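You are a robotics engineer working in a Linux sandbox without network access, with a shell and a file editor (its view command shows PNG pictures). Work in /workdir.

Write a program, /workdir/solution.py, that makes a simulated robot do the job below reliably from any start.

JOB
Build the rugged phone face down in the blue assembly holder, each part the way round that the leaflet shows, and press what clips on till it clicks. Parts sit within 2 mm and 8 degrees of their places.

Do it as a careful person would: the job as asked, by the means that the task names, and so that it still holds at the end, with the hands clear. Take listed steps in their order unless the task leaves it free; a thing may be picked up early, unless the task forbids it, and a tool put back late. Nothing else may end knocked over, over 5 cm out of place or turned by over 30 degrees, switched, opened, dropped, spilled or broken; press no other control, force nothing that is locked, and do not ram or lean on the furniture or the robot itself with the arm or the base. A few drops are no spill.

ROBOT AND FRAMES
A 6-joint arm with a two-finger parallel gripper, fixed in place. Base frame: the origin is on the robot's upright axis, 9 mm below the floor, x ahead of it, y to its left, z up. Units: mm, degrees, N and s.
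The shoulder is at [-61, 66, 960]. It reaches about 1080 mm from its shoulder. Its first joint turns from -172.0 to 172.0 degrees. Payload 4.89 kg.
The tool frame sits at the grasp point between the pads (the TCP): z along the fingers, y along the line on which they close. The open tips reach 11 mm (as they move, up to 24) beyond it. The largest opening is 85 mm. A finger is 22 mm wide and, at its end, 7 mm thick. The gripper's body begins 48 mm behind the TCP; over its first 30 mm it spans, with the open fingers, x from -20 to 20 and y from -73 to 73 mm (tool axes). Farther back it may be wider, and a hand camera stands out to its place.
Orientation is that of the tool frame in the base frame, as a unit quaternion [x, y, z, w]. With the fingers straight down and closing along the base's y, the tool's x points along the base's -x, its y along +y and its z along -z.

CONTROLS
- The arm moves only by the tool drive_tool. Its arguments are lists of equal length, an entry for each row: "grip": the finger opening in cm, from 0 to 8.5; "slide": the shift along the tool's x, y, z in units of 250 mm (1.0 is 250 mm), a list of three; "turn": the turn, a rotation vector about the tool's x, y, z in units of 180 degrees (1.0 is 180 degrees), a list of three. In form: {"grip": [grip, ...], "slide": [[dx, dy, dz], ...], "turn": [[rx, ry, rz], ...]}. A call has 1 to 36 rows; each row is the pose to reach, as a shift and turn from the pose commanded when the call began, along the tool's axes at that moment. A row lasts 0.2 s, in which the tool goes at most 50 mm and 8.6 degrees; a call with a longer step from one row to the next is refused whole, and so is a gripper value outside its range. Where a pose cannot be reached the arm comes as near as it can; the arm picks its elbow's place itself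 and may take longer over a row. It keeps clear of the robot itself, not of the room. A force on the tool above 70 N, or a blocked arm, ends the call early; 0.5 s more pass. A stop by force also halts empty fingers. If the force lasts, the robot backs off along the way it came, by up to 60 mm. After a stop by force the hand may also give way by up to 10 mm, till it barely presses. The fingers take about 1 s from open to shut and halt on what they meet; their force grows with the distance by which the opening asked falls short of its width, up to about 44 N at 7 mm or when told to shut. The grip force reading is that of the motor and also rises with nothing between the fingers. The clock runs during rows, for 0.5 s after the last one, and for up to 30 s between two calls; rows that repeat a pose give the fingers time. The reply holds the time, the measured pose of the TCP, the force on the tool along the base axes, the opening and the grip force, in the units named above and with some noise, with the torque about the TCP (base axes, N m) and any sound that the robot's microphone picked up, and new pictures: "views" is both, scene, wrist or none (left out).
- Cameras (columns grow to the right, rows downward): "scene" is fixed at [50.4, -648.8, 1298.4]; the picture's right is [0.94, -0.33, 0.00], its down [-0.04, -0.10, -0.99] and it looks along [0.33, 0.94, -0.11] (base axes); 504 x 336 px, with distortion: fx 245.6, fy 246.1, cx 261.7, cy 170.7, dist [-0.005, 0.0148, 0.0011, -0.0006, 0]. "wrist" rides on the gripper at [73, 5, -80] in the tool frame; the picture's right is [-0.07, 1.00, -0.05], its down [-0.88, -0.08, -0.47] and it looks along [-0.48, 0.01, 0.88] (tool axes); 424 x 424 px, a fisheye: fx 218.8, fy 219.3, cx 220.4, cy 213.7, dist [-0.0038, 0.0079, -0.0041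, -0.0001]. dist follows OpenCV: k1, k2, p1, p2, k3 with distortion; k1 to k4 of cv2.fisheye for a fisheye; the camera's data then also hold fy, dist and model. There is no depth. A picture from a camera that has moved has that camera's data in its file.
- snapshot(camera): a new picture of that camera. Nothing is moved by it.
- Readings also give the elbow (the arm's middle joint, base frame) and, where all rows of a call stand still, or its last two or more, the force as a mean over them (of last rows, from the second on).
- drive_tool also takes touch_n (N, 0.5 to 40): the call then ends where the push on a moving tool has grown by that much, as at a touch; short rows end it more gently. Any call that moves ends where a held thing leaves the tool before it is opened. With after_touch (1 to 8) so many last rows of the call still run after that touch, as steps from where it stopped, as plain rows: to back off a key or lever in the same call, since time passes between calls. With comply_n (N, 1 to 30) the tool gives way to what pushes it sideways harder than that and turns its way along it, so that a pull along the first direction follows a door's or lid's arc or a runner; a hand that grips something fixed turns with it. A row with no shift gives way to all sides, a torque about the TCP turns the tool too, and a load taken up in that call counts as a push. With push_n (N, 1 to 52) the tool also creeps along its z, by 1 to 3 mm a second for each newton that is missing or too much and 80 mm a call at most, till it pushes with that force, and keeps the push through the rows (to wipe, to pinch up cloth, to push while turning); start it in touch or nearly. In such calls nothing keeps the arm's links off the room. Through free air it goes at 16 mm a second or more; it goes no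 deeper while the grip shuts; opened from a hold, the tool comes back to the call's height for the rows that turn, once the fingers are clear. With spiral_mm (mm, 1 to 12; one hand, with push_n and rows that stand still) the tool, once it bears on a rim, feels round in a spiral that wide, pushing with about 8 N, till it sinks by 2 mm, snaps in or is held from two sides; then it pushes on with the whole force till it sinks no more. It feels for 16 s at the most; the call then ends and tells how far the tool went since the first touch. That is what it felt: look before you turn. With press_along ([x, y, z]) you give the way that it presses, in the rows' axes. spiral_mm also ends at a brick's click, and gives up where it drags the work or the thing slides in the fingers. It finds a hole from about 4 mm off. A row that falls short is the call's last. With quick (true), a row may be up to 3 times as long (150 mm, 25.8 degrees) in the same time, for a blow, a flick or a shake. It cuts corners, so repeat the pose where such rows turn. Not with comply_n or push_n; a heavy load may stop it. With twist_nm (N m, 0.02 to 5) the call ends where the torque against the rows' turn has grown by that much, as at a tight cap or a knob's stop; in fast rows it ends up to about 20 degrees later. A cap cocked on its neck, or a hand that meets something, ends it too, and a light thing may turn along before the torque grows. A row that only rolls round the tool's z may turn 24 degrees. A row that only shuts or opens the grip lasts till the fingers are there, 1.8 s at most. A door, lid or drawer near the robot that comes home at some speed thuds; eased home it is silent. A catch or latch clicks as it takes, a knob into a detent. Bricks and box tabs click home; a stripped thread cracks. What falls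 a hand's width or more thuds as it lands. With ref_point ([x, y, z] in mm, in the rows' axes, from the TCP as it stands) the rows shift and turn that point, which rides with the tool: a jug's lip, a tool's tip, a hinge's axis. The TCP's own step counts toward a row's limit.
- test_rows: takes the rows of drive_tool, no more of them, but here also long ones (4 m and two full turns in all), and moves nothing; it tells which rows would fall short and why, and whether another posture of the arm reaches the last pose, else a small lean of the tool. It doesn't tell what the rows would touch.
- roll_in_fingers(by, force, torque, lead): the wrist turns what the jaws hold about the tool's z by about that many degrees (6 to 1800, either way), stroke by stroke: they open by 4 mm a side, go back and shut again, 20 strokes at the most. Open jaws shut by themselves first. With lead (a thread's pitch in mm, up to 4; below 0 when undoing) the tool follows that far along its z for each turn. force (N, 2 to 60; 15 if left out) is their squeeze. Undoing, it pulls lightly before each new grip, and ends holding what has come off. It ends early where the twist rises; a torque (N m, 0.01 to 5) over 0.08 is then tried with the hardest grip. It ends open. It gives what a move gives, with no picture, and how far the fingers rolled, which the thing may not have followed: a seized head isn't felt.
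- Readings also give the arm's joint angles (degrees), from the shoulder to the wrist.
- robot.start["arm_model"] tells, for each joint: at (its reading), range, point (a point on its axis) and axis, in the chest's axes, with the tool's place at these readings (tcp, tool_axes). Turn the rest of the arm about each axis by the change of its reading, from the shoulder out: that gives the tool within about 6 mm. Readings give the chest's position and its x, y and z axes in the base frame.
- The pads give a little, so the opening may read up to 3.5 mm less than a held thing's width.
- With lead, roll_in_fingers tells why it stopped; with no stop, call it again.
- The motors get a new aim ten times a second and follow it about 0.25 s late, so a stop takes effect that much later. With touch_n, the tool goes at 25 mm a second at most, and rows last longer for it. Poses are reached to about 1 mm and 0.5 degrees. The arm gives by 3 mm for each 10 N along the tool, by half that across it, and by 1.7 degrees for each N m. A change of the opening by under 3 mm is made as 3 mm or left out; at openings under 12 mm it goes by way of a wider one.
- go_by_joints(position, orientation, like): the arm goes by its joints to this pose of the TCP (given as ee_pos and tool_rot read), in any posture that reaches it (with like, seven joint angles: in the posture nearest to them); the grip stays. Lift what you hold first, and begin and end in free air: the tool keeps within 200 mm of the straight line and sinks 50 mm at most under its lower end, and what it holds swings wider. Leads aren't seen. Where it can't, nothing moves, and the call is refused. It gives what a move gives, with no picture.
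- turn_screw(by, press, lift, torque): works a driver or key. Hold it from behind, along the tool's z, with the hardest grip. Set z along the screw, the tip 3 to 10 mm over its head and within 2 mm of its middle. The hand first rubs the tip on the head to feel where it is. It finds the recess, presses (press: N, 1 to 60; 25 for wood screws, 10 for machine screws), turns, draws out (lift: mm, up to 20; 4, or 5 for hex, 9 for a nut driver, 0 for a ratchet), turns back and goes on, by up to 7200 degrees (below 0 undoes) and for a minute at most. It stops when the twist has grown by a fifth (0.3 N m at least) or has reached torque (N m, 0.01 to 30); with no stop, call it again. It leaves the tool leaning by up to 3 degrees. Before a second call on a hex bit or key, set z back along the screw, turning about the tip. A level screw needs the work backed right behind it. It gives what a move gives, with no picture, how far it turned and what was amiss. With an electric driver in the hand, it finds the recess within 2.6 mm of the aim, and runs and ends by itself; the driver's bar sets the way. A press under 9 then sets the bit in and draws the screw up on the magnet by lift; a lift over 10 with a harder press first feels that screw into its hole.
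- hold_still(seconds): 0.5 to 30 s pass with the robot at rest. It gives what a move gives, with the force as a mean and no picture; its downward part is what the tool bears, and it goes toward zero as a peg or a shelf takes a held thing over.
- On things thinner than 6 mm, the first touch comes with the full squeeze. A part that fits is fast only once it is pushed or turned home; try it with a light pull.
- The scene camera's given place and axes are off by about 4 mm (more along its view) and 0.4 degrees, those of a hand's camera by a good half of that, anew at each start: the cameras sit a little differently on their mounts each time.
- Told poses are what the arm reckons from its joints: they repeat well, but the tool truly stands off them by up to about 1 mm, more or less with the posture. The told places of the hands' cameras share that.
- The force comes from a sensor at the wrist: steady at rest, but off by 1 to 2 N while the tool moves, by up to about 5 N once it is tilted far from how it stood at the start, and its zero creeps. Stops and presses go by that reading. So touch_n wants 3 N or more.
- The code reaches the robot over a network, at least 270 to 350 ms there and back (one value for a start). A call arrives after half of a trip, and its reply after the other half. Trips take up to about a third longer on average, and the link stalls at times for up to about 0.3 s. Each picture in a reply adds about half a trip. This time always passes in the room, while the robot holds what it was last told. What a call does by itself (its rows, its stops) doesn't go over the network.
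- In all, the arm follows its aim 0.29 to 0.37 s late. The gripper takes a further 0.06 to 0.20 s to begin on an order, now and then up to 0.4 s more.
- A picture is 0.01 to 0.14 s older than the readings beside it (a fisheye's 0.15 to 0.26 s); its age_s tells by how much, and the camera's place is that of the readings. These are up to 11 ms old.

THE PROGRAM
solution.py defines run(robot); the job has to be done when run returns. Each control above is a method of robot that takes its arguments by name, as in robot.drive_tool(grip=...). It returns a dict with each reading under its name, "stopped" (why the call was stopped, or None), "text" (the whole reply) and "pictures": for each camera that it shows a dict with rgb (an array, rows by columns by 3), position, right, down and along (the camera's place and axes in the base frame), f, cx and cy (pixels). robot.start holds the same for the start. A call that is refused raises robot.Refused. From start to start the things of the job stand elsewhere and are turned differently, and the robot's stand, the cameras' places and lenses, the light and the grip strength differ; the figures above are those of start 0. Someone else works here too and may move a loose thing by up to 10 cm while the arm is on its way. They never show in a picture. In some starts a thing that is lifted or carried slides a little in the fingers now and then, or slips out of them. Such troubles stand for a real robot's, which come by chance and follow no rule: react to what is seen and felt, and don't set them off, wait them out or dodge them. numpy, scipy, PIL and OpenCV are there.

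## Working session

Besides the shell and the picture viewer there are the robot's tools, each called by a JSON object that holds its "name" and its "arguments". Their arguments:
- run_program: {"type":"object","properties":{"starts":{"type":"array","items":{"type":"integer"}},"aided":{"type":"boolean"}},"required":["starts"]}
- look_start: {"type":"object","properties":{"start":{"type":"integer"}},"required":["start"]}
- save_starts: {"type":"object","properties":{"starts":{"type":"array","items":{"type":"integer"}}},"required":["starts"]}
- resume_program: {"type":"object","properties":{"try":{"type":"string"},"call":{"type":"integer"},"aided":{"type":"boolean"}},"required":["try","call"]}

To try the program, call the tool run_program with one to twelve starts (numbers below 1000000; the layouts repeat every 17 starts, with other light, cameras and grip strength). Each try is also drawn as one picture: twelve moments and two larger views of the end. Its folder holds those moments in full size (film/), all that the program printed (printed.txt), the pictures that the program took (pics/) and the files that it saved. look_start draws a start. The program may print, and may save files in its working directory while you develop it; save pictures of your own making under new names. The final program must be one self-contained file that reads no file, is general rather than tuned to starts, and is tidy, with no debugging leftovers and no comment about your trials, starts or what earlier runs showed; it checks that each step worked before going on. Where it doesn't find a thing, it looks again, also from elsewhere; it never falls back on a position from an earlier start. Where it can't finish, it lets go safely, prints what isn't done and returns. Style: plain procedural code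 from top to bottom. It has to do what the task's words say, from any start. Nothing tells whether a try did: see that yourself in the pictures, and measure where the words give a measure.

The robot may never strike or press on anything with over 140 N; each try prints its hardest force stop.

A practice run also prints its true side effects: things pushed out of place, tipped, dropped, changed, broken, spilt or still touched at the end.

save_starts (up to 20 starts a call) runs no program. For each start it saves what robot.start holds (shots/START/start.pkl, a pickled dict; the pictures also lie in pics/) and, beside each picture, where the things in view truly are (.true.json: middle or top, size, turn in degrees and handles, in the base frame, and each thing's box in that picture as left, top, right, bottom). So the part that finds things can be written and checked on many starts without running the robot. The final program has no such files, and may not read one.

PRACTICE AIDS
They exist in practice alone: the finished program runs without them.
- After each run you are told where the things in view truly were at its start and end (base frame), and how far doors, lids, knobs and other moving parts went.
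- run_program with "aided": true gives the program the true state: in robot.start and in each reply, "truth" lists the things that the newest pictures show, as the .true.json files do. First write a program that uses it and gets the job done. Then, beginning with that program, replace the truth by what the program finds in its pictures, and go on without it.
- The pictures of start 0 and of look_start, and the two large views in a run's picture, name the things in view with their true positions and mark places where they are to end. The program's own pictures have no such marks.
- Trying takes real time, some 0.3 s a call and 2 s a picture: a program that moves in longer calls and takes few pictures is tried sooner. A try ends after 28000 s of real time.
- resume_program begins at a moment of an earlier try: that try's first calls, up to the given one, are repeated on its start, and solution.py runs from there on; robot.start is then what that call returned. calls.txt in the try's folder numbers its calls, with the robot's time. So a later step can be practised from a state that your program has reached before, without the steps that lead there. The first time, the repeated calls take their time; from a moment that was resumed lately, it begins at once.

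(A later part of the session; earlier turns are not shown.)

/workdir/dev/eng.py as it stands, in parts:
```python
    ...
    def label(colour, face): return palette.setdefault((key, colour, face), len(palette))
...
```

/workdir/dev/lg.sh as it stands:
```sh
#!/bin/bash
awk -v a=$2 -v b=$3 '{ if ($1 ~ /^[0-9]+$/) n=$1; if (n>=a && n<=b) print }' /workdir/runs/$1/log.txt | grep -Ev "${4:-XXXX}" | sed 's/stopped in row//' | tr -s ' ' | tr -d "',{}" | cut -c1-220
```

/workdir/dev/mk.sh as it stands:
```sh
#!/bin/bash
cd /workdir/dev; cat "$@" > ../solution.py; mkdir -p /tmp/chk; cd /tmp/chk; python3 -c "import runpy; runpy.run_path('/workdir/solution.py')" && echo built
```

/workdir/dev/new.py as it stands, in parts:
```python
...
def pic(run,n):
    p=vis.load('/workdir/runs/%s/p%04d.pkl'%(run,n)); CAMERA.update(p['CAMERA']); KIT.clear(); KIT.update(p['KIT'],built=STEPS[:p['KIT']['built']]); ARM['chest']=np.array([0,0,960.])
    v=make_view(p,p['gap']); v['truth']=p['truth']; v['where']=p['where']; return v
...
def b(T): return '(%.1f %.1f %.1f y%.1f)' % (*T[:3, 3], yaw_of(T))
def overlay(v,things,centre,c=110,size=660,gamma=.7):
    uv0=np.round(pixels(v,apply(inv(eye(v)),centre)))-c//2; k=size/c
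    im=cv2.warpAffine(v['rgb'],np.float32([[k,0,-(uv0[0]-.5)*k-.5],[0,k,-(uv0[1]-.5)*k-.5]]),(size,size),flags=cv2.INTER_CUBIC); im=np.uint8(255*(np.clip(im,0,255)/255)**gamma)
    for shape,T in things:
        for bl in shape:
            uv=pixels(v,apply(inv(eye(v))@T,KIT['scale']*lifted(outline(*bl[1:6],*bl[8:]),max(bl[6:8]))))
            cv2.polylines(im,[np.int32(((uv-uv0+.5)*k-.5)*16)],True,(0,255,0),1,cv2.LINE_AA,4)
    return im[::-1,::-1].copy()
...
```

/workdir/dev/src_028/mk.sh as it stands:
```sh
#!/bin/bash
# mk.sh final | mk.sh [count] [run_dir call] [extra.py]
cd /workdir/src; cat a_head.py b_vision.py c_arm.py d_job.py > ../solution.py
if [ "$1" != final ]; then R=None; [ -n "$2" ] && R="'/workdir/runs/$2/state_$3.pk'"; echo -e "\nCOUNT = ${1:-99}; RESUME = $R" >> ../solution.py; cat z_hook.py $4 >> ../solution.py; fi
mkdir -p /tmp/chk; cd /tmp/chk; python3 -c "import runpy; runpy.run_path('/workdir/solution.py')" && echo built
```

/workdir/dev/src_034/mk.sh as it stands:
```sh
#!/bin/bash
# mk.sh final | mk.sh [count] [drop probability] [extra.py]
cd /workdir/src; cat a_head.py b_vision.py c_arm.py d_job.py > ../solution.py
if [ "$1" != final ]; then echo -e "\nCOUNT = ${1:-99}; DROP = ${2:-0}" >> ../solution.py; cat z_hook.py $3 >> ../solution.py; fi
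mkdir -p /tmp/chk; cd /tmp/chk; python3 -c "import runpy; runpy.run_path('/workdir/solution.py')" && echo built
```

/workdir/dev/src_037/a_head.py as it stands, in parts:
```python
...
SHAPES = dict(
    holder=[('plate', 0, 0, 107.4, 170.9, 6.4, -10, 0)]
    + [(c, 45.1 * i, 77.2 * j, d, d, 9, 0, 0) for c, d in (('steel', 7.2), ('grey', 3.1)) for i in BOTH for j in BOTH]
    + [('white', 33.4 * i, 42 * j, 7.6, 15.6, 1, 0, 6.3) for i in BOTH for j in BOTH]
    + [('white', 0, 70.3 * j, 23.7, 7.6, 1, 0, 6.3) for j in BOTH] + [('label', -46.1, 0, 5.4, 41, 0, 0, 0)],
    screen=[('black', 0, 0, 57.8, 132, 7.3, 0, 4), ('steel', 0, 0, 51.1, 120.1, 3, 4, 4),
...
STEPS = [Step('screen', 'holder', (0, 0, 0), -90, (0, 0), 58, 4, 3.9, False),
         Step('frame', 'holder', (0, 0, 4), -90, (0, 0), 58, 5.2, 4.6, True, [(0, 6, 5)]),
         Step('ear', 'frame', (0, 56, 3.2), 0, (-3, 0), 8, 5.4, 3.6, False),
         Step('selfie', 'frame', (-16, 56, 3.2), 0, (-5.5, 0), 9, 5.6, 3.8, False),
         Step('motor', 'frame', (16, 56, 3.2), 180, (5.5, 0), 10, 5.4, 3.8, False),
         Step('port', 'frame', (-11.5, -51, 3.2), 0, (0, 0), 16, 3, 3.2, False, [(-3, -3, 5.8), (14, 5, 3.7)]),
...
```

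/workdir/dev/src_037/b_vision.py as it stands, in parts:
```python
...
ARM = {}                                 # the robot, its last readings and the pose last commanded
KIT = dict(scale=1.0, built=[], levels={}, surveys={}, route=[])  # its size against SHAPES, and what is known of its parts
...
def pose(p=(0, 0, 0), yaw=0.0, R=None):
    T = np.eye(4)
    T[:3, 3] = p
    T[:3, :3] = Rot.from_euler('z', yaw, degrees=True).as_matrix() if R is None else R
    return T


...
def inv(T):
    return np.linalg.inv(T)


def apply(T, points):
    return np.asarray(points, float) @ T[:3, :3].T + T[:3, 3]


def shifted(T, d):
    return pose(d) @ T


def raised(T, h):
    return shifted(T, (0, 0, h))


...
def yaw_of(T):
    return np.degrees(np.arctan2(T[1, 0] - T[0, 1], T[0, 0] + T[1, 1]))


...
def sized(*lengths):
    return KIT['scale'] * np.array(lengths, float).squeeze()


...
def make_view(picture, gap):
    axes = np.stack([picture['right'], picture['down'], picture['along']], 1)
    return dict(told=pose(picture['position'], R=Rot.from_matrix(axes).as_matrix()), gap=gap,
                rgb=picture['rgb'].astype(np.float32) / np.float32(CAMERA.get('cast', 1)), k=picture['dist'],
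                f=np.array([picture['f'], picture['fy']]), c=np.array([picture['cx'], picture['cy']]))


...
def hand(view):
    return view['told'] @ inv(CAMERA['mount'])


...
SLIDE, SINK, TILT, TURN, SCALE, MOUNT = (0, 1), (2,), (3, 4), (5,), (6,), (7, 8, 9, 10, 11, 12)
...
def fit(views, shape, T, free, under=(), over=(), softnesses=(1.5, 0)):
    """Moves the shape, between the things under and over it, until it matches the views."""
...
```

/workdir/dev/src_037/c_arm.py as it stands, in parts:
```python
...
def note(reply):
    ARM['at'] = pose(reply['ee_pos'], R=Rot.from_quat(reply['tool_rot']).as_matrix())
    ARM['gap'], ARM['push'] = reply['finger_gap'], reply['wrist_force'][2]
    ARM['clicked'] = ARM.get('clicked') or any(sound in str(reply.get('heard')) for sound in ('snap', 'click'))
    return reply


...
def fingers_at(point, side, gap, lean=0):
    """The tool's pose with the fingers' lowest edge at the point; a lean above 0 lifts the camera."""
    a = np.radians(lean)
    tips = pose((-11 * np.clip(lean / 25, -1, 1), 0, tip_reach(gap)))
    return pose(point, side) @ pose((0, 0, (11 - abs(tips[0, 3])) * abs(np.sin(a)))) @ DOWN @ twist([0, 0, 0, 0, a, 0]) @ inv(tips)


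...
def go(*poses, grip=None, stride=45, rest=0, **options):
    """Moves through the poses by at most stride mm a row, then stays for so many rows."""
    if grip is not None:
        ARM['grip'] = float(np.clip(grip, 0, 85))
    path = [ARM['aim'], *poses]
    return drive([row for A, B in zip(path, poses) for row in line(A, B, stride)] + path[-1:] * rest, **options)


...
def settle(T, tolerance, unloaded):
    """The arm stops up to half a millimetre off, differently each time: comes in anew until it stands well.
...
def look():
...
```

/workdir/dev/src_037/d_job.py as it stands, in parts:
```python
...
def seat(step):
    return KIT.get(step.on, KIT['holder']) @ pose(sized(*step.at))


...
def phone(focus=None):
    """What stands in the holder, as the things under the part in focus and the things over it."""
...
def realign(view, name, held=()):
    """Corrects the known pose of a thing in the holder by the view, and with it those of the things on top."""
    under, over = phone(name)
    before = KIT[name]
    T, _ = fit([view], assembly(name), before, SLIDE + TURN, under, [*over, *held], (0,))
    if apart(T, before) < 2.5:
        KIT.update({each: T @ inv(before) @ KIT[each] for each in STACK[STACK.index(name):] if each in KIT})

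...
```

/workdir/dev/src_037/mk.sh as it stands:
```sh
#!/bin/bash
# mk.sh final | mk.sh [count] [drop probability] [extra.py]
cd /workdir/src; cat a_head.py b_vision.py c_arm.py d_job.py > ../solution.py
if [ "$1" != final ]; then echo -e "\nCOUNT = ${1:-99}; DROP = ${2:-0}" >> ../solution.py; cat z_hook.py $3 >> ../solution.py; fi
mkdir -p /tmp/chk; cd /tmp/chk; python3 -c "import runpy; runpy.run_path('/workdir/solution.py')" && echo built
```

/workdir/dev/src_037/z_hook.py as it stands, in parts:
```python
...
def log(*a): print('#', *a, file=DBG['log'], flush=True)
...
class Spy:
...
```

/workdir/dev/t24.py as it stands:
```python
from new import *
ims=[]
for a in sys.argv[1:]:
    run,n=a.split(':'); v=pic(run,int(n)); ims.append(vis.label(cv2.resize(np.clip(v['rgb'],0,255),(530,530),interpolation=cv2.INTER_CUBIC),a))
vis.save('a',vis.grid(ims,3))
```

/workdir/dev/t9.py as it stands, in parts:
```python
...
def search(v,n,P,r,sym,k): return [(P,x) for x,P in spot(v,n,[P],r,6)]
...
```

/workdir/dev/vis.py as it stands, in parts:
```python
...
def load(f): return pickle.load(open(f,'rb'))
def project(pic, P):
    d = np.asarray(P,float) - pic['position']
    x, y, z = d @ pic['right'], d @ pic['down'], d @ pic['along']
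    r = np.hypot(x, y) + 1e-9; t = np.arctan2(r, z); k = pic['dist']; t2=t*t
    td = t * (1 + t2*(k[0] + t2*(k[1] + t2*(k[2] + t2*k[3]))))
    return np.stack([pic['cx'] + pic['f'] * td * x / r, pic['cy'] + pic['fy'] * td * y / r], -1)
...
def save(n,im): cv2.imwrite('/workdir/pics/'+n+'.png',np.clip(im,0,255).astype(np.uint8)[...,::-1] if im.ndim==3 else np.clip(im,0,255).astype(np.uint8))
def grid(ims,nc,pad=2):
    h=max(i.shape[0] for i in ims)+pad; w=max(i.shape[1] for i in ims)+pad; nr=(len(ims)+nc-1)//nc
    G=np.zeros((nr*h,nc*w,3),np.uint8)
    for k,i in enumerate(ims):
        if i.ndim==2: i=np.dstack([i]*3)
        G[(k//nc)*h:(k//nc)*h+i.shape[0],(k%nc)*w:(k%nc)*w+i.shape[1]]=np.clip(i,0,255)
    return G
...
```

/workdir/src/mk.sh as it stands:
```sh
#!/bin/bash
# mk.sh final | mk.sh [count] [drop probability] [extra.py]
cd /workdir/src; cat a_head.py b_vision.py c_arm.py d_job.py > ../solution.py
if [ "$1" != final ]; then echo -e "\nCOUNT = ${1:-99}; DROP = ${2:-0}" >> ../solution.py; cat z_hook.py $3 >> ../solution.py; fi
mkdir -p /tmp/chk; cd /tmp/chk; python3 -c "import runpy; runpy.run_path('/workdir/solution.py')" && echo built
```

View /workdir/pics/a.png

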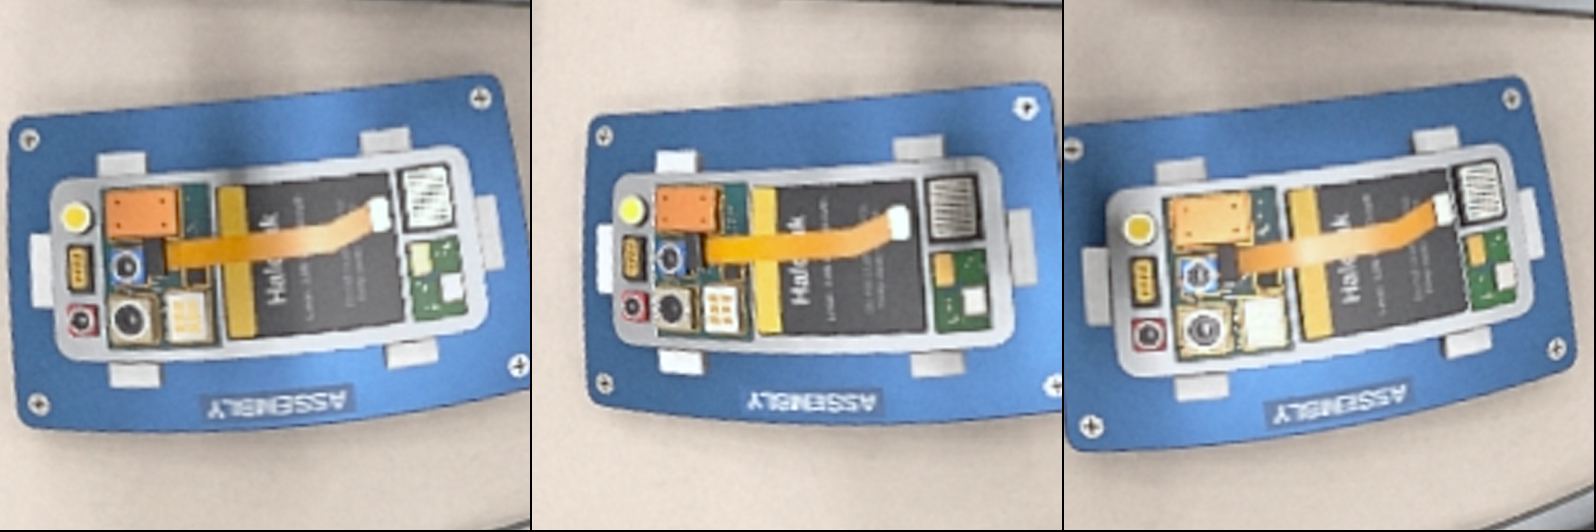

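```bash
cd /workdir/dev; python3 - <<'E'
from new import *
ims=[]
def lastplace(run):
    out=None;f=0
    for l in open('/workdir/runs/%s/log.txt'%run):
        if 'STATE battery' in l: f=1
        if 'STATE link' in l: break
        if f and l.endswith('place PIC\n'): out=int(l.split()[0])
    return out
for run in ('037_start208','037_start209','037_start210'):
    n=lastplace(run); v=pic(run,n); ims.append(vis.label(overlay(v,[],apply(KIT['frame'],(0,-15,10)),260,530),run))
vis.save('a',vis.grid(ims,3))
E
cd ..; dev/lg.sh 037_start208 473 478; grep -n "^482 \|^481 " runs/037_start208/calls.txt | cut -c1-300
```

```text
473 pick 964.9 touch_n: 4 [738.4 510.3 779.8] F [0.52 0.06 0.27] gap 18.9 19.2 0.0 
474 pick 967.0 touch_n: 4 [737.4 510.3 770.4] F [0.0 -0.1 0.5] gap 18.9 19.2 0.0 
475 pick/settle 968.7 [737.5 510.4 769.3] F [-0.5 0.0 0.1] gap 18.9 19.2 0.0 
476 pick/settle 970.4 [737.5 510.4 769.4] F [0.0 -0.7 -0.1] gap 18.9 19.2 0.0 
477 pick/settle 972.1 [737.4 510.4 769.4] F [-0.1 0.1 -0.5] gap 18.9 19.2 0.0 
478 pick/settle 973.9 [738.2 510.3 769.4] F [-0.2 -0.3 0.4] gap 18.9 19.2 0.0 
481:481 978.8 s drive_tool
482:482 982.5 s drive_tool
```

View /workdir/pics/a.png

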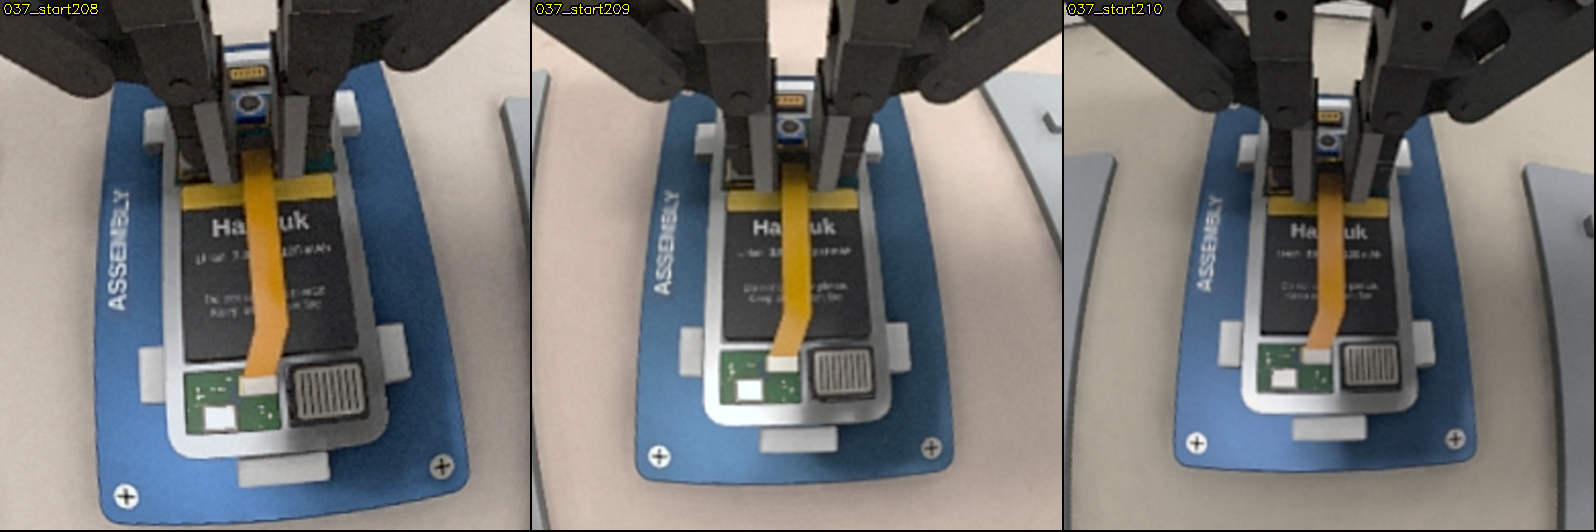

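```bash
cd /workdir/dev; grep -E "look_over PIC" ../runs/037_start206/log.txt | tail -12 | cut -d' ' -f1 | tr '\n' ' '; python3 t24.py 037_start206:1022 037_start206:1057 037_start206:1085; ./lg.sh 037_start206 1055 1057;  ./lg.sh 037_start206 1083 1085
```

```text
951 988 1022 1057 1085 1095 1105 1133 1143 1153 1163 1173 1055 survey/look_down PIC
1056 inspect/look_over/travel 2080.0 [801.2 111.1 816.8] F [-0.38 0.45 0.3] gap 85.0 85.1 0.0 
1057 inspect/look_over PIC
# spot 0.74
# fit1(0.34 -0.47 0.00 y0.0) q0.47
# @1057 REJECT
1083 survey/look_down PIC
1084 inspect/look_over/travel 2117.2 [810.3 -36.4 816.4] F [-0.21 -0.16 0.47] gap 85.0 85.1 0.1 
1085 inspect/look_over PIC
# spot -0.90
# @1085 REJECT
```

View /workdir/pics/a.png

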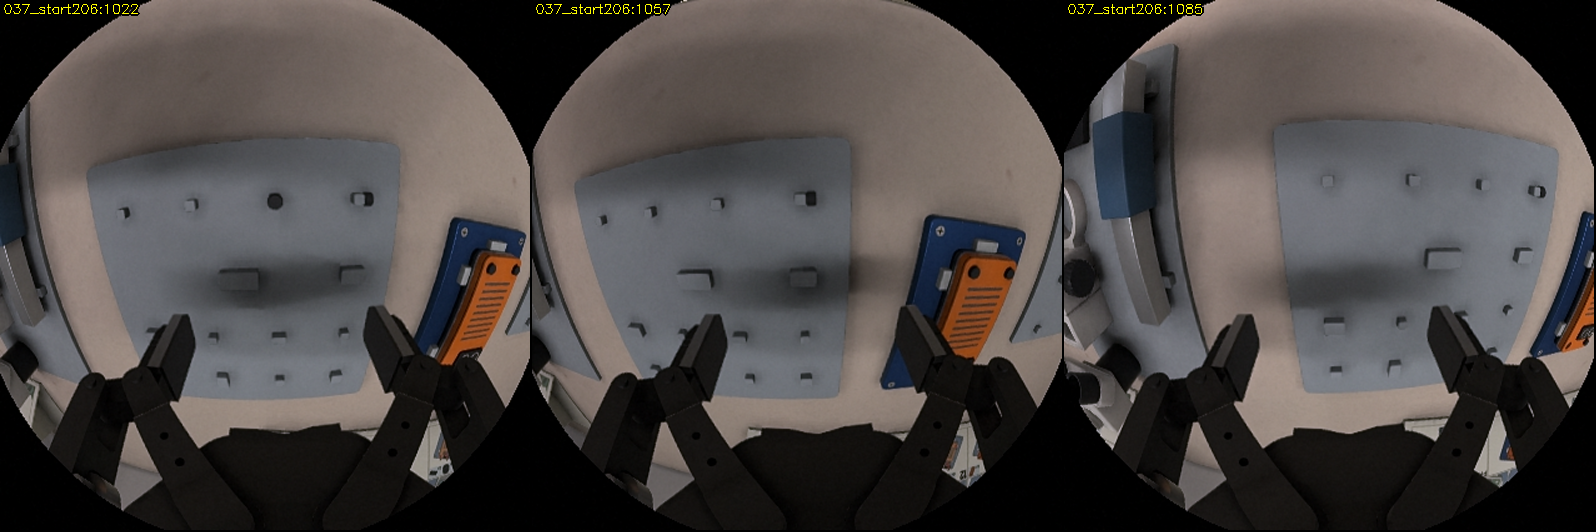

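```bash
cd /workdir; dev/lg.sh 037_start206 700 725 'fit|settle' | cut -c1-200; dev/lg.sh 037_start211 478 487 'fit|settle' | cut -c1-200; for r in runs/03[4567]_*; do awk -v r=${r#runs/} '/STATE/{s=$3} /left the tool/ && !/FORCED/{printf "%s after %s; ", r, s}' $r/log.txt; done
```

```text
700 pick 1396.9 touch_n: 4 [887.4 379.4 793.2] F [-0.33 0.3 0.03] gap 18.6 18.0 0.0 
701 pick 1398.8 touch_n: 4 [887.3 379.6 783.8] F [-0.3 0.6 0.6] gap 18.6 18.0 0.1 
706 pick 1407.9 [887.1 379.8 782.9] F [-0.05 0.58 0.09] gap 5.6 11.5 42.9 
707 pick 1409.2 [887.0 379.6 795.4] F [0.2 0.5 -0.7] gap 5.6 11.5 43.0 
# picked gap 11.5
708 put_aside/carry/travel 1413.0 [761.9 475.2 792.8] F [0.13 0.46 0.12] gap 5.6 11.5 43.0 
709 put_aside 1416.7 touch_n: 3 [761.9 474.9 782.9] F [0.1 0.4 0.4] gap 5.6 11.5 43.0 12: TOUCH
710 put_aside/let_go 1418.4 [762.0 475.0 783.0] F [0.04 0.5 0.18] gap 15.6 15.7 0.1 
711 put_aside/let_go 1419.9 [762.7 474.4 798.1] F [0.0 0.8 -0.6] gap 15.6 15.7 0.1 
# @711 ASIDE
712 inspect/look_over/travel 1421.8 [806.9 470.0 816.4] F [-0.06 0.38 0.33] gap 85.0 85.1 0.1 
713 inspect/look_over PIC
# spot 0.79
714 inspect 1424.5 [761.3 474.9 797.1] F [0.21 0.42 0.02] gap 36.6 36.7 0.0 
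715 inspect PIC
# @715 plan (731.9 479.6 757.4 y-96.0) s-90 l0
716 pick 1426.5 touch_n: 4 [761.6 475.0 793.2] F [0.28 0.48 0.48] gap 18.6 18.7 0.0 
717 pick 1428.4 touch_n: 4 [761.8 475.0 782.9] F [0.1 0.8 0.2] gap 18.6 18.7 0.1 
721 pick 1435.4 [761.7 475.2 783.7] F [0.3 0.47 0.01] gap 5.6 11.5 35.4 
722 pick 1436.7 [761.7 475.1 795.8] F [0.1 0.5 -0.3] gap 5.6 11.5 35.9 
# picked gap 11.5
723 place/carry/travel 1440.5 [853.7 265.0 812.7] F [0.0 0.6 -0.1] gap 5.6 5.9 0.0 15: the held thing left the tool; the commanded pose is now the measured one
724 place/let_go 1442.2 [853.4 265.3 812.6] F [-0.1 0.65 -0.15] gap 15.6 16.0 0.1 
725 place/let_go 1443.7 [853.7 265.6 827.8] F [0.1 0.6 -0.7] gap 15.6 16.0 0.1 
# @725 LOST
478 inspect/look_over PIC
# spot 0.78
479 inspect 1032.0 [721.8 597.4 798.3] F [0.16 0.16 -0.85] gap 36.6 36.8 0.1 
480 inspect PIC
# @480 plan (691.9 597.8 758.4 y-87.0) s-90 l0
481 pick 1034.2 touch_n: 4 [721.4 598.4 794.3] F [0.01 -0.14 -0.35] gap 18.6 18.8 0.0 
482 pick 1036.5 touch_n: 4 [721.5 598.5 784.3] F [0.1 -0.3 -0.1] gap 18.6 18.8 0.0 
483 pick 1038.7 [721.5 598.5 784.6] F [0.05 -0.3 -0.09] gap 5.6 11.6 49.0 
484 pick 1040.2 [721.6 598.3 796.2] F [-0.3 -0.1 -1.1] gap 5.6 11.6 49.1 
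# picked gap 11.6
485 place/carry/travel 1042.6 [701.3 522.4 813.1] F [-0.2 0.4 -0.4] gap 5.6 5.2 0.0 7: the held thing left the tool; the commanded pose is now the measured one
486 place/let_go 1044.6 [701.3 522.4 813.0] F [-0.08 0.63 -0.59] gap 15.6 15.2 0.1 
487 place/let_go 1046.2 [701.1 522.1 827.8] F [-0.3 0.2 -0.6] gap 15.6 15.2 0.1 
# @487 LOST
034_start11 after shield; 034_start3 after shield; 035_start11 after (696.0; 035_start11 after screen; 036_start106 after reader; 036_start107 after reader; 037_start201 after (601.0; 037_start206 after (849.7; 037_start206 after (849.7; 037_start206 after wide; 037_start206 after battery; 037_start207 after shield; 037_start211 after battery; 037_start211 after battery; 037_start211 after battery; 
```

```bash
cd /workdir; cat > src/x_link.py <<'E'

def run(robot):
    spy = Spy(robot)
    note(robot.start); ARM.update(robot=spy, aim=ARM['at'], grip=5.9, chest=np.array([0, 0, 960.]))
    look()
    go(grip=16, rest=3); look()
    go(raised(ARM['aim'], 15), stride=5); look()
    go(grip=0, rest=4)
    go(grip=30, rest=4); look()
E
src/mk.sh 99 0 x_link.py
```

```text
built
```

{"name": "resume_program", "arguments": {"try": "037_start208", "call": 488, "aided": true}}

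```text
start 208: the program ran to its end; ended at 1003 s after 8 calls; force stops 0; side effects: none; picture: runs/038_start208/film.png
truly, at the start (base frame, mm): touch screen module middle [561.0, 670.0, 746.0], turned -86.0 degrees; logic board middle [692.0, 679.0, 745.0], turned 105.0 degrees; green port board middle [619.0, 246.0, 748.0], turned 89.0 degrees; rugged phone battery middle [701.0, 593.0, 747.0], turned -86.0 degrees; metal mid frame middle [566.0, 584.0, 746.0], turned -86.0 degrees; orange link strip middle [707.0, 508.0, 746.0], turned -86.0 degrees; orange back shell middle [571.0, 499.0, 749.0], turned -86.0 degrees; black lens guard middle [608.0, 165.0, 747.0], turned -98.0 degrees; black column foot middle [570.0, -172.0, 754.0], turned -89.0 degrees; square microscope column middle [639.0, -64.0, 755.0], turned -89.0 degrees; white focus mount middle [689.0, -170.0, 762.0], turned -89.0 degrees; stand parts board middle [690.0, -135.0, 738.0], turned -89.0 degrees
truly, at the end (base frame, mm): logic board middle [734.0, 358.0, 749.0], turned -89.0 degrees; red selfie camera middle [758.0, 375.0, 751.0], turned -90.0 degrees; ear speaker middle [758.0, 359.0, 751.0], turned 90.0 degrees; coin motor middle [759.0, 343.0, 751.0], turned -1.0 degrees; ringer speaker middle [652.0, 344.0, 751.0], turned 90.0 degrees; green port board middle [652.0, 369.0, 751.0], turned -90.0 degrees; rugged phone battery middle [689.0, 358.0, 751.0], turned -89.0 degrees; metal mid frame middle [703.0, 359.0, 747.0], turned -89.0 degrees; large camera middle [742.0, 374.0, 753.0], turned -90.0 degrees; blue wide camera middle [742.0, 359.0, 753.0], turned 90.0 degrees; copper shield can middle [737.0, 343.0, 752.0], turned -90.0 degrees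; white card reader middle [725.0, 374.0, 752.0], turned -90.0 degrees; orange link strip middle [691.0, 365.0, 753.0], turned -98.0 degrees; orange back shell middle [571.0, 499.0, 749.0], turned -86.0 degrees; black lens guard middle [608.0, 165.0, 747.0], turned -98.0 degrees; black rubber bumper middle [569.0, 250.0, 748.0], turned -98.0 degrees
```

```bash
cd /workdir/dev; cat ../runs/038_start208/log.txt | cut -c1-150; python3 - <<'E'
import vis,cv2,numpy as np,glob
ims=[]
for f in sorted(glob.glob('/workdir/runs/038_start208/p0*.pkl')):
    p=vis.load(f); print([(np.round(t['centre'],1),t['yaw'],t['tilt'],t.get('size')) for t in p['truth'] if 'link' in t['name']])
    uv=vis.project(p,np.array([700,359,752.]))
    im=cv2.getRectSubPix(p['rgb'],(120,220),tuple(float(round(u))+.5 for u in uv))[::-1,::-1]
    ims.append(255*(cv2.resize(im,(384,704),interpolation=cv2.INTER_CUBIC)/255.)**.75)
vis.save('a',vis.grid(ims,4))
E
```

```text
1  PIC
2  995.5  [720.7, 360.1, 779.1] F [0.25, -0.31, 0.72] gap 16.0 16.1 0.0 
3  PIC
4  997.5  [720.7, 360.2, 793.5] F [0.1, -0.7, -0.1] gap 16.0 16.1 0.0 
5  PIC
6  999.9  [720.7, 360.1, 793.4] F [0.0, -0.57, -0.16] gap 0.0 0.0 33.1 
7  1002.2  [720.7, 360.1, 793.4] F [0.02, -0.56, -0.12] gap 30.0 30.0 0.0 
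8  PIC
[(array([689., 361., 755.]), -89.0, 0, [15.0, 71.0, 5.0])]
[(array([691., 365., 753.]), -98.0, 2, [15.0, 71.0, 5.0])]
[(array([691., 365., 753.]), -98.0, 2, [15.0, 71.0, 5.0])]
[(array([691., 365., 753.]), -98.0, 2, [15.0, 71.0, 5.0])]
```

View /workdir/pics/a.png

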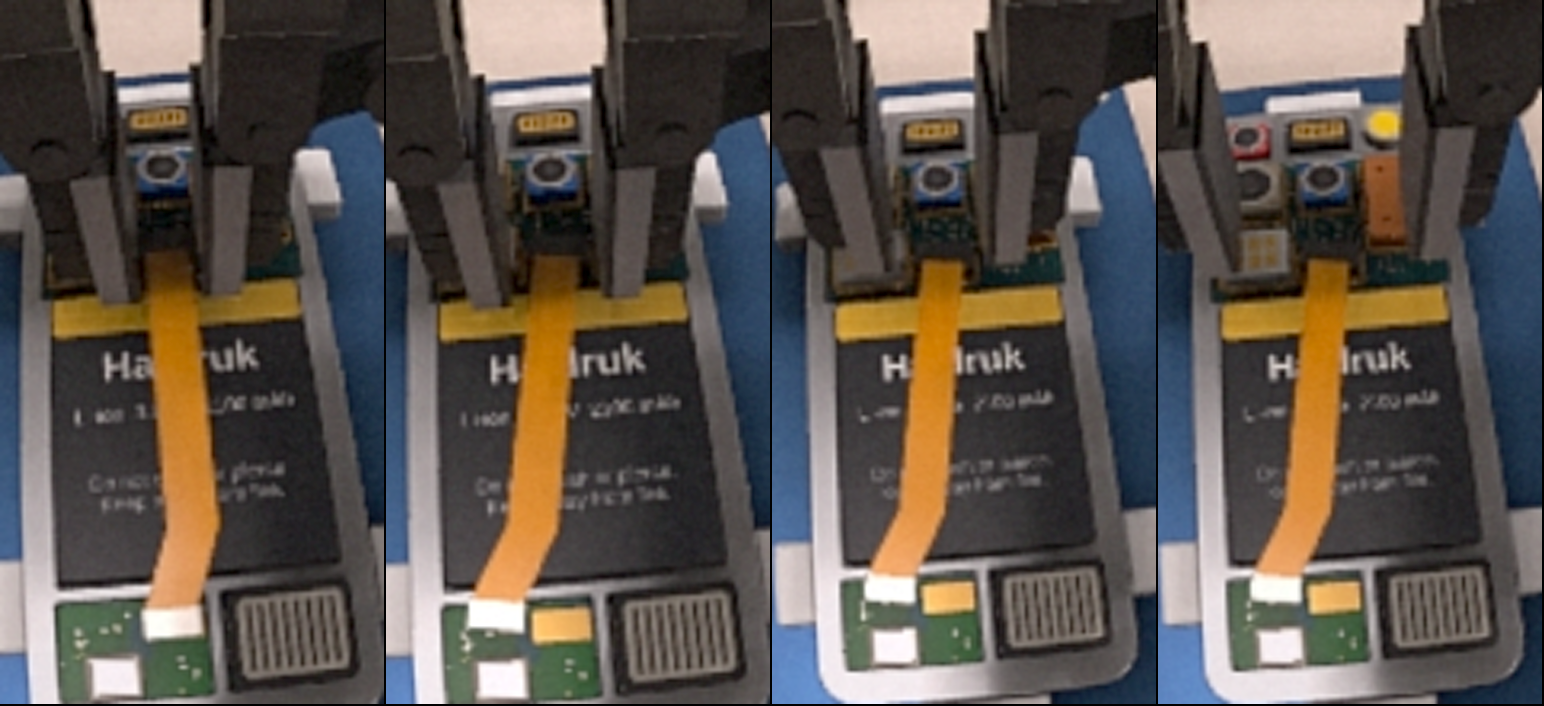

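```bash
cd /workdir; cat > src/x_link.py <<'E'

def run(robot):
    spy = Spy(robot)
    note(robot.start); ARM.update(robot=spy, aim=ARM['at'], grip=5.9, chest=np.array([0, 0, 960.]))
    def say(k):
        v = look(); print(k, ARM['gap'], ARM['push'], [(t['centre'], t['yaw'], t['tilt']) for t in v['truth'] if 'link' in t['name']])
    say(0)
    go(grip=10, rest=3); say(1)
    go(grip=13.1, rest=3); say(2)
    go(grip=16.2, rest=3); say(3)
E
src/mk.sh 99 0 x_link.py
```

```text
built
```

{"name": "resume_program", "arguments": {"try": "037_start208", "call": 488, "aided": true}}

```text
start 208: the program ran to its end; ended at 1001 s after 7 calls; force stops 0; side effects: none; picture: runs/039_start208/film.png
truly, at the start (base frame, mm): touch screen module middle [561.0, 670.0, 746.0], turned -86.0 degrees; logic board middle [692.0, 679.0, 745.0], turned 105.0 degrees; green port board middle [619.0, 246.0, 748.0], turned 89.0 degrees; rugged phone battery middle [701.0, 593.0, 747.0], turned -86.0 degrees; metal mid frame middle [566.0, 584.0, 746.0], turned -86.0 degrees; orange link strip middle [707.0, 508.0, 746.0], turned -86.0 degrees; orange back shell middle [571.0, 499.0, 749.0], turned -86.0 degrees; black lens guard middle [608.0, 165.0, 747.0], turned -98.0 degrees; black column foot middle [570.0, -172.0, 754.0], turned -89.0 degrees; square microscope column middle [639.0, -64.0, 755.0], turned -89.0 degrees; white focus mount middle [689.0, -170.0, 762.0], turned -89.0 degrees; stand parts board middle [690.0, -135.0, 738.0], turned -89.0 degrees
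truly, at the end (base frame, mm): logic board middle [734.0, 359.0, 749.0], turned -89.0 degrees; ear speaker middle [758.0, 359.0, 751.0], turned 91.0 degrees; ringer speaker middle [653.0, 344.0, 751.0], turned 91.0 degrees; green port board middle [652.0, 370.0, 751.0], turned -90.0 degrees; rugged phone battery middle [689.0, 358.0, 751.0], turned -89.0 degrees; metal mid frame middle [703.0, 359.0, 747.0], turned -89.0 degrees; blue wide camera middle [742.0, 359.0, 753.0], turned 90.0 degrees; orange link strip middle [687.0, 364.0, 753.0], turned -95.0 degrees; orange back shell middle [571.0, 499.0, 749.0], turned -86.0 degrees; black lens guard middle [608.0, 165.0, 747.0], turned -98.0 degrees; black rubber bumper middle [569.0, 250.0, 748.0], turned -98.0 degrees; black rubber bumper middle [561.0, 198.0, 748.0], turned -98.0 degrees; black rubber bumper middle [672.0, 235.0, 748.0], turned -84.0 degrees; module board middle [633.0, 161.0, 738.0], turned -98.0 degrees; leaflet middle [953.0, 324.0, 856.0], turned -95.0 degrees; phone parts board middle [620.0, 588.0, 741.0], turned -86.0 degrees
0 12.0 0.8 [([689.0, 361.0, 755.0], -89.0, 0)]
1 12.0 0.6 [([689.0, 361.0, 755.0], -89.0, 0)]
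2 13.2 0.6 [([687.0, 364.0, 753.0], -95.0, 2)]
3 16.1 0.5 [([687.0, 364.0, 753.0], -95.0, 2)]
```

```bash
cd /workdir/dev; cat > t35.py <<'E'
from new import *
import re,pickle
cv2.setNumThreads(1)
for d in sorted(glob.glob('/workdir/runs/03[467]_*')):
    run=d.split('/')[-1]; f=0; n=None; rel={}; cur=None; last=None
    for l in open(d+'/log.txt'):
        if re.match(r"\d+ place [\d.]+ ",l): last=np.array(re.search(r'\[(.*?)\]',l).group(1).split(','),float)
        m=re.match(r'# STATE (\w+) (\d+)',l)
        if m: rel[m.group(1)]=(last,int(m.group(2)))
        if 'STATE battery' in l: f=1
        if 'STATE link' in l: break
        if f and l.endswith('place PIC\n'): n=int(l.split()[0])
    if n is None: continue
    v=pic(run,n); L0=KIT['logic'].copy(); step=STEPS[13]
    G=fingers_at((*sized(*step.hold), sized(step.edge)-step.depth),-90,sized(12)); U=hand(v)@inv(G)
    for base in ('holder','frame','logic'): realign(v,base,[(SHAPES['link'],U)])
    W,q=fit([v],SHAPES['link'],U,SLIDE+TURN,sum(phone(),[]))
    plug=sized(1.55,33.1,0)
    print(run,'logic corr',(inv(L0)@KIT['logic'])[:2,3],'plug in hand',(apply(inv(U)@W,plug)-plug)[:2],'yaw %.1f q%.2f'%(yaw_of(inv(U)@W),q),'tcp link',apply(inv(L0),last)[:2]-sized(0,-14.1),'wide',apply(inv(L0),rel['wide'][0])[:2]-sized(5,8))
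E
python3 t35.py
```

```text
034_start0 logic corr [-0.05 -0.16] plug in hand [-0.05  0.02] yaw 0.2 q0.86 tcp link [ 0.26 -0.73] wide [ 1.1  -0.71]
034_start10 logic corr [0.33 0.26] plug in hand [-0.35 -0.76] yaw 0.8 q0.81 tcp link [0.44 0.88] wide [-0.02 -0.45]
034_start11 logic corr [-0.    0.02] plug in hand [-0.5  -0.68] yaw 0.9 q0.82 tcp link [-0.2   0.53] wide [ 0.53 -1.18]
034_start12 logic corr [ 0.22 -0.25] plug in hand [-0.23 -0.68] yaw 0.1 q0.78 tcp link [-0.04 -0.03] wide [ 0.89 -0.48]
034_start15 logic corr [ 1.   -0.11] plug in hand [-0.49 -0.29] yaw 1.1 q0.80 tcp link [1.14 0.39] wide [ 1.3  -0.34]
034_start16 logic corr [ 0.04 -0.  ] plug in hand [-0.02 -0.19] yaw -0.2 q0.86 tcp link [ 0.06 -0.32] wide [ 0.41 -0.18]
034_start2 logic corr [ 1.08 -0.28] plug in hand [-0.39 -0.34] yaw 0.4 q0.80 tcp link [0.75 0.13] wide [ 0.5 -0.5]
034_start3 logic corr [0.2 0. ] plug in hand [-0.39 -0.6 ] yaw 0.7 q0.81 tcp link [0.09 0.22] wide [-0.01  0.01]
034_start5 logic corr [0.11 0.02] plug in hand [-0.37 -1.16] yaw 0.2 q0.87 tcp link [ 0.31 -0.31] wide [ 0.62 -1.03]
034_start6 logic corr [-0.35  0.06] plug in hand [-0.49 -0.8 ] yaw 0.3 q0.86 tcp link [0.03 0.62] wide [-0.06 -0.53]
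034_start7 logic corr [-0.31 -0.12] plug in hand [-0.2  -0.93] yaw 0.1 q0.85 tcp link [-0.04 -0.11] wide [ 0.31 -0.66]
034_start9 logic corr [-0.05  0.13] plug in hand [-0.26 -0.24] yaw 0.3 q0.82 tcp link [ 0.25 -0.04] wide [ 1.35 -0.75]
036_start103 logic corr [ 0.11 -0.06] plug in hand [-0.33  0.05] yaw 0.9 q0.84 tcp link [0.43 0.  ] wide [ 1.41 -0.46]
036_start110 logic corr [-0.34  0.76] plug in hand [-0.07 -0.48] yaw 0.0 q0.81 tcp link [0.01 0.94] wide [0.15 0.72]
036_start111 logic corr [ 0.15 -0.22] plug in hand [ 0.12 -0.97] yaw -0.4 q0.82 tcp link [ 0.28 -0.34] wide [-0.29  0.23]
036_start113 logic corr [-0.16 -0.22] plug in hand [-0.14  0.3 ] yaw 0.3 q0.85 tcp link [-0.48 -0.41] wide [ 1.04 -0.01]
036_start115 logic corr [-0.2  -0.63] plug in hand [-0.39 -0.57] yaw 0.3 q0.79 tcp link [-0.82 -0.41] wide [-0.12  0.12]
036_start116 logic corr [0.18 0.34] plug in hand [ 0.05 -0.7 ] yaw -0.1 q0.85 tcp link [0.55 0.09] wide [ 0.38 -0.05]
037_start200 logic corr [-0.74  0.16] plug in hand [ 0.02 -1.02] yaw 0.2 q0.88 tcp link [-0.99  0.43] wide [-1.19 -0.11]
037_start201 logic corr [ 0.18 -0.13] plug in hand [-0.09 -0.37] yaw 0.8 q0.87 tcp link [0.17 0.19] wide [0.44 0.34]
037_start202 logic corr [ 0.01 -0.55] plug in hand [-0.66 -0.33] yaw 0.3 q0.87 tcp link [-0.28 -0.53] wide [-0.08 -0.11]
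037_start203 logic corr [-0.22  0.4 ] plug in hand [-0.23 -0.15] yaw -0.2 q0.88 tcp link [-0.61  0.25] wide [0.11 1.16]
037_start204 logic corr [-0.05  0.47] plug in hand [-0.17 -0.96] yaw -0.1 q0.85 tcp link [-0.03  1.05] wide [-0.02  0.03]
037_start205 logic corr [-0.44  0.84] plug in hand [-0.16 -0.3 ] yaw -0.4 q0.80 tcp link [-0.17  1.17] wide [-0.51 -0.07]
037_start206 logic corr [-0.07 -0.12] plug in hand [-0.37 -0.73] yaw 0.3 q0.81 tcp link [-0.16  0.11] wide [-0.28 -0.48]
037_start207 logic corr [-0.17  0.16] plug in hand [-0.13 -0.55] yaw 0.2 q0.85 tcp link [0.01 0.12] wide [ 0.8  -0.18]
037_start208 logic corr [-0.58  0.61] plug in hand [ 0.06 -0.45] yaw 0.2 q0.81 tcp link [-0.84  0.88] wide [0.42 0.18]
037_start209 logic corr [-0.4   0.79] plug in hand [-0.21 -0.94] yaw -0.1 q0.83 tcp link [-0.28  1.22] wide [-0.47  0.5 ]
037_start210 logic corr [0.03 0.67] plug in hand [-0.04  0.07] yaw 0.2 q0.87 tcp link [0.09 0.26] wide [0.27 0.4 ]
037_start211 logic corr [0.06 0.03] plug in hand [-0.55 -0.43] yaw 0.9 q0.82 tcp link [-0.06 -0.17] wide [ 0.68 -1.18]
```

```bash
cd /workdir/dev; cat > t36.py <<'E'
from new import *
v0=pic('037_start208',483); step=STEPS[13]; K=dict(KIT)
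G=fingers_at((*sized(*step.hold), sized(step.edge)-step.depth),-90,sized(12)); ims=[]
for run,n in (('037_start208',483),('038_start208',1),('038_start208',8)):
    p=vis.load('/workdir/runs/%s/p%04d.pkl'%(run,n)); v=make_view(p,p['gap']); KIT.update(K)
    U=hand(v)@inv(G)
    for base in ('holder','frame','logic'): realign(v,base,[(SHAPES['link'],U)] if n!=8 else [])
    print(run,n,b(KIT['holder']),b(KIT['frame']),b(KIT['logic']),'link-seat',(inv(seat(step))@U)[:3,3], b(U))
    ims.append(overlay(v,[(SHAPES['logic'],KIT['logic'])]+([(SHAPES['link'],U)] if n!=8 else []),apply(KIT['logic'],(0,-8,4)),80,530))
vis.save('a',vis.grid(ims,3))
E
python3 t36.py; grep -E "^# holder" ../runs/037_start208/log.txt;  awk '/place PIC/{f=3} /^# fit1/ && f>0 {printf "%s", $0; f--} /^[0-9]/ && !/PIC/{f=0} /STATE/{print " " $3}' ../runs/037_start208/log.txt | sed 's/# fit1//g; s/ 0.00 y/ y/g'
```

```text
037_start208 483 (703.0 359.3 740.8 y-89.3) (703.2 359.4 744.8 y-89.4) (734.4 359.9 747.9 y-89.4) link-seat [ 0.51 -0.77  7.85] (689.0 360.4 757.4 y-89.5)
038_start208 1 (703.0 359.1 740.8 y-89.3) (703.3 359.2 744.8 y-89.4) (734.4 359.7 747.9 y-89.3) link-seat [-0.6   0.24  3.25] (690.0 361.2 752.8 y-89.5)
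038_start208 8 (702.8 359.3 740.8 y-89.3) (703.1 359.2 744.8 y-89.5) (734.4 359.2 747.9 y-89.7) link-seat [-0.91 -0.03 17.96] (689.7 361.4 767.5 y-89.5)
# holder (703.3 359.3 740.8 y-89.2) s0.989 STATE holder 30 wall 56 cpu 12
 (703.3
(0.02 -0.16 y0.1) q0.91(-0.30 -0.29 y-0.0) q0.84 screen
(0.11 0.00 -0.00 y-0.1) q0.83(0.23 -0.40 y-0.0) q0.74 frame
(0.43 0.89 y0.0) q0.55(-0.17 -0.65 y-0.1) q0.80 ear
(-0.28 -0.07 y0.0) q0.52(0.11 0.61 y0.1) q0.83 selfie
(-0.39 0.09 y-0.1) q0.31(0.33 0.08 y-0.2) q0.87 motor
(0.39 -0.51 y0.2) q0.46(-0.21 0.39 y0.0) q0.82 port
(0.14 0.18 y-0.3) q0.40(0.36 -0.03 y-0.0) q0.84 ringer
(-0.59 -0.04 y0.1) q0.33(-0.25 -0.02 y0.1) q0.74 logic
(-0.06 -0.07 y-0.0) q0.36(0.11 0.02 y-0.1) q0.76(0.33 -0.01 y0.3) q0.83 large
(0.25 0.46 y0.0) q0.38(0.05 -0.82 y-0.1) q0.81(0.07 -0.03 y-0.1) q0.87 wide
(-0.14 -0.59 y-0.0) q0.38(-0.04 0.77 y0.1) q0.79(-0.03 0.02 y0.1) q0.85 reader
(0.35 0.10 y0.0) q0.25(-0.04 -0.29 y0.0) q0.77(-0.19 -0.22 y-0.4) q0.85 shield
(0.01 -0.27 y-0.0) q0.36(-0.14 0.02 y0.0) q0.82 battery
(-0.12 0.22 y0.0) q0.34(-0.16 0.17 y0.0) q0.74(-0.27 0.24 y0.0) q0.84
```

View /workdir/pics/a.png

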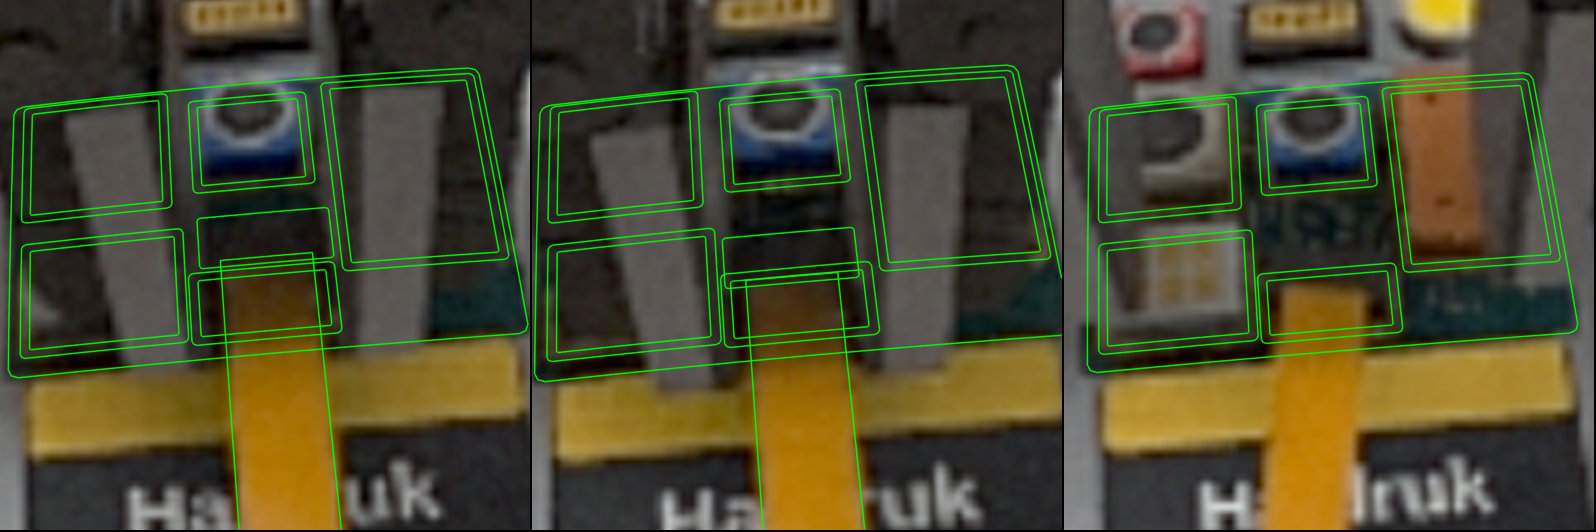

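```bash
cd /workdir/dev; cat > t37.py <<'E'
from new import *
import re,pickle
rows=[];rows2=[]
for d in sorted(glob.glob('/workdir/runs/03[467]_*')):
    run=d.split('/')[-1]; out=[];o2=[]
    for l in open(d+'/log.txt'):
        m=re.match(r'# STATE (large|wide|reader|shield|link) (\d+)',l)
        if m:
            K=vis.load(d+'/state_%s.pk'%m.group(2))[0]; D=inv(K['frame']@pose(K['scale']*np.array((0,31.5,3.2))))@K['logic']; out+=[D[0,3],D[1,3],yaw_of(D)]
    if len(out)==15: rows.append(out)
rows=np.array(rows); print(rows.mean(0).reshape(5,3)); print(rows.std(0).reshape(5,3)); print(abs(rows).max(0).reshape(5,3))
print(np.diff(rows.reshape(-1,5,3),axis=1).std(0))
E
python3 t37.py; cd ..; for p in "logic large" "large wide" "wide reader" "reader shield" "shell guard"; do set -- $p; echo -n "$2: "; for r in runs/03[467]_*; do awk "/STATE $1/{f=1} /STATE $2/{f=0} f && /placed/{g=1} f && g && /^# touch/{printf \"%s \", \$3; g=0} f && /RUB/{printf \"RUB \"}" $r/log.txt; done; echo; done; grep -c RUB runs/03[467]_*/log.txt | grep -v ':0'
```

```text
[[ 0.04 -0.09  0.23]
 [ 0.1   0.22  0.12]
 [ 0.12  0.3   0.66]
 [-0.04  0.08 -0.14]
 [ 0.02  0.14 -0.06]]
[[0.15 0.19 0.18]
 [0.21 0.22 0.27]
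 [0.18 0.38 0.46]
 [0.23 0.33 0.29]
 [0.18 0.25 0.35]]
[[0.31 0.59 0.67]
 [0.43 0.53 0.58]
 [0.39 0.96 2.05]
 [0.42 0.71 0.72]
 [0.36 0.56 0.8 ]]
[[0.19 0.2  0.32]
 [0.19 0.29 0.53]
 [0.19 0.24 0.5 ]
 [0.18 0.18 0.47]]
large: 1.26 1.28 1.23 1.34 1.39 1.27 1.37 1.42 1.37 1.05 1.37 1.10 1.07 1.44 1.36 1.30 0.88 1.04 1.58 1.14 1.49 1.12 1.22 1.27 1.22 1.40 1.19 1.25 1.27 1.18 1.31 1.51 
wide: 1.06 1.18 1.33 1.34 1.29 0.97 1.37 1.02 1.37 1.25 1.37 1.10 0.87 1.24 1.26 0.40 1.08 0.94 1.68 1.04 1.39 1.12 0.92 1.37 1.22 1.50 1.19 1.35 1.17 1.08 1.41 1.41 
reader: 0.96 1.06 1.17 1.12 1.13 0.82 1.03 1.07 1.10 0.69 0.94 0.72 0.85 1.03 1.00 0.99 0.81 0.87 1.21 0.76 1.03 0.54 0.86 0.92 1.02 1.08 0.96 0.91 0.96 0.72 1.04 1.08 
shield: 0.96 0.76 0.97 0.92 1.03 0.62 1.13 1.17 1.00 0.69 1.14 0.72 0.85 0.99 0.71 0.67 1.11 0.96 1.03 0.84 0.96 1.02 1.02 0.88 0.76 0.81 1.16 1.02 0.84 1.08 
guard: 1.29 1.21 1.31 1.04 1.40 1.37 1.38 1.30 1.36 1.14 1.39 0.85 1.19 0.95 0.73 1.12 1.48 1.16 1.40 1.03 1.04 1.37 1.22 1.54 1.22 1.20 1.39 1.32 1.55 
runs/034_start10/log.txt:1
runs/034_start11/log.txt:1
runs/034_start15/log.txt:2
runs/034_start16/log.txt:2
runs/034_start2/log.txt:2
runs/034_start3/log.txt:1
runs/034_start5/log.txt:3
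runs/034_start7/log.txt:2
runs/034_start9/log.txt:4
runs/036_start106/log.txt:1
runs/036_start111/log.txt:2
runs/036_start115/log.txt:2
runs/037_start200/log.txt:2
runs/037_start201/log.txt:1
runs/037_start202/log.txt:3
runs/037_start207/log.txt:3
runs/037_start208/log.txt:1
runs/037_start209/log.txt:1
runs/037_start210/log.txt:1
runs/037_start211/log.txt:4
```

```bash
cd /workdir; cat > src/x_link.py <<'E'

def run(robot):
    spy = Spy(robot)
    note(robot.start); ARM.update(robot=spy, aim=ARM['at'], grip=5.9, chest=np.array([0, 0, 960.]))
    def say(k):
        v = look(); print(k, ARM['at'][:3, 3], ARM['gap'], ARM['push'], [(t['centre'], t['yaw'], t['tilt']) for t in v['truth'] if 'link' in t['name']])
    T = shifted(ARM['at'], (-0.3, -0.9, 0))
    go(raised(T, 5)); settle(raised(T, 4), (0.15, 0.15, 1), ARM['push'])
    go(raised(ARM['aim'], -8), stride=0.8, touch_n=3); go(rest=5, push_n=1.5)
    say(0)
    go(grip=16, rest=3); say(3)
E
src/mk.sh 99 0 x_link.py
```

```text
built
```

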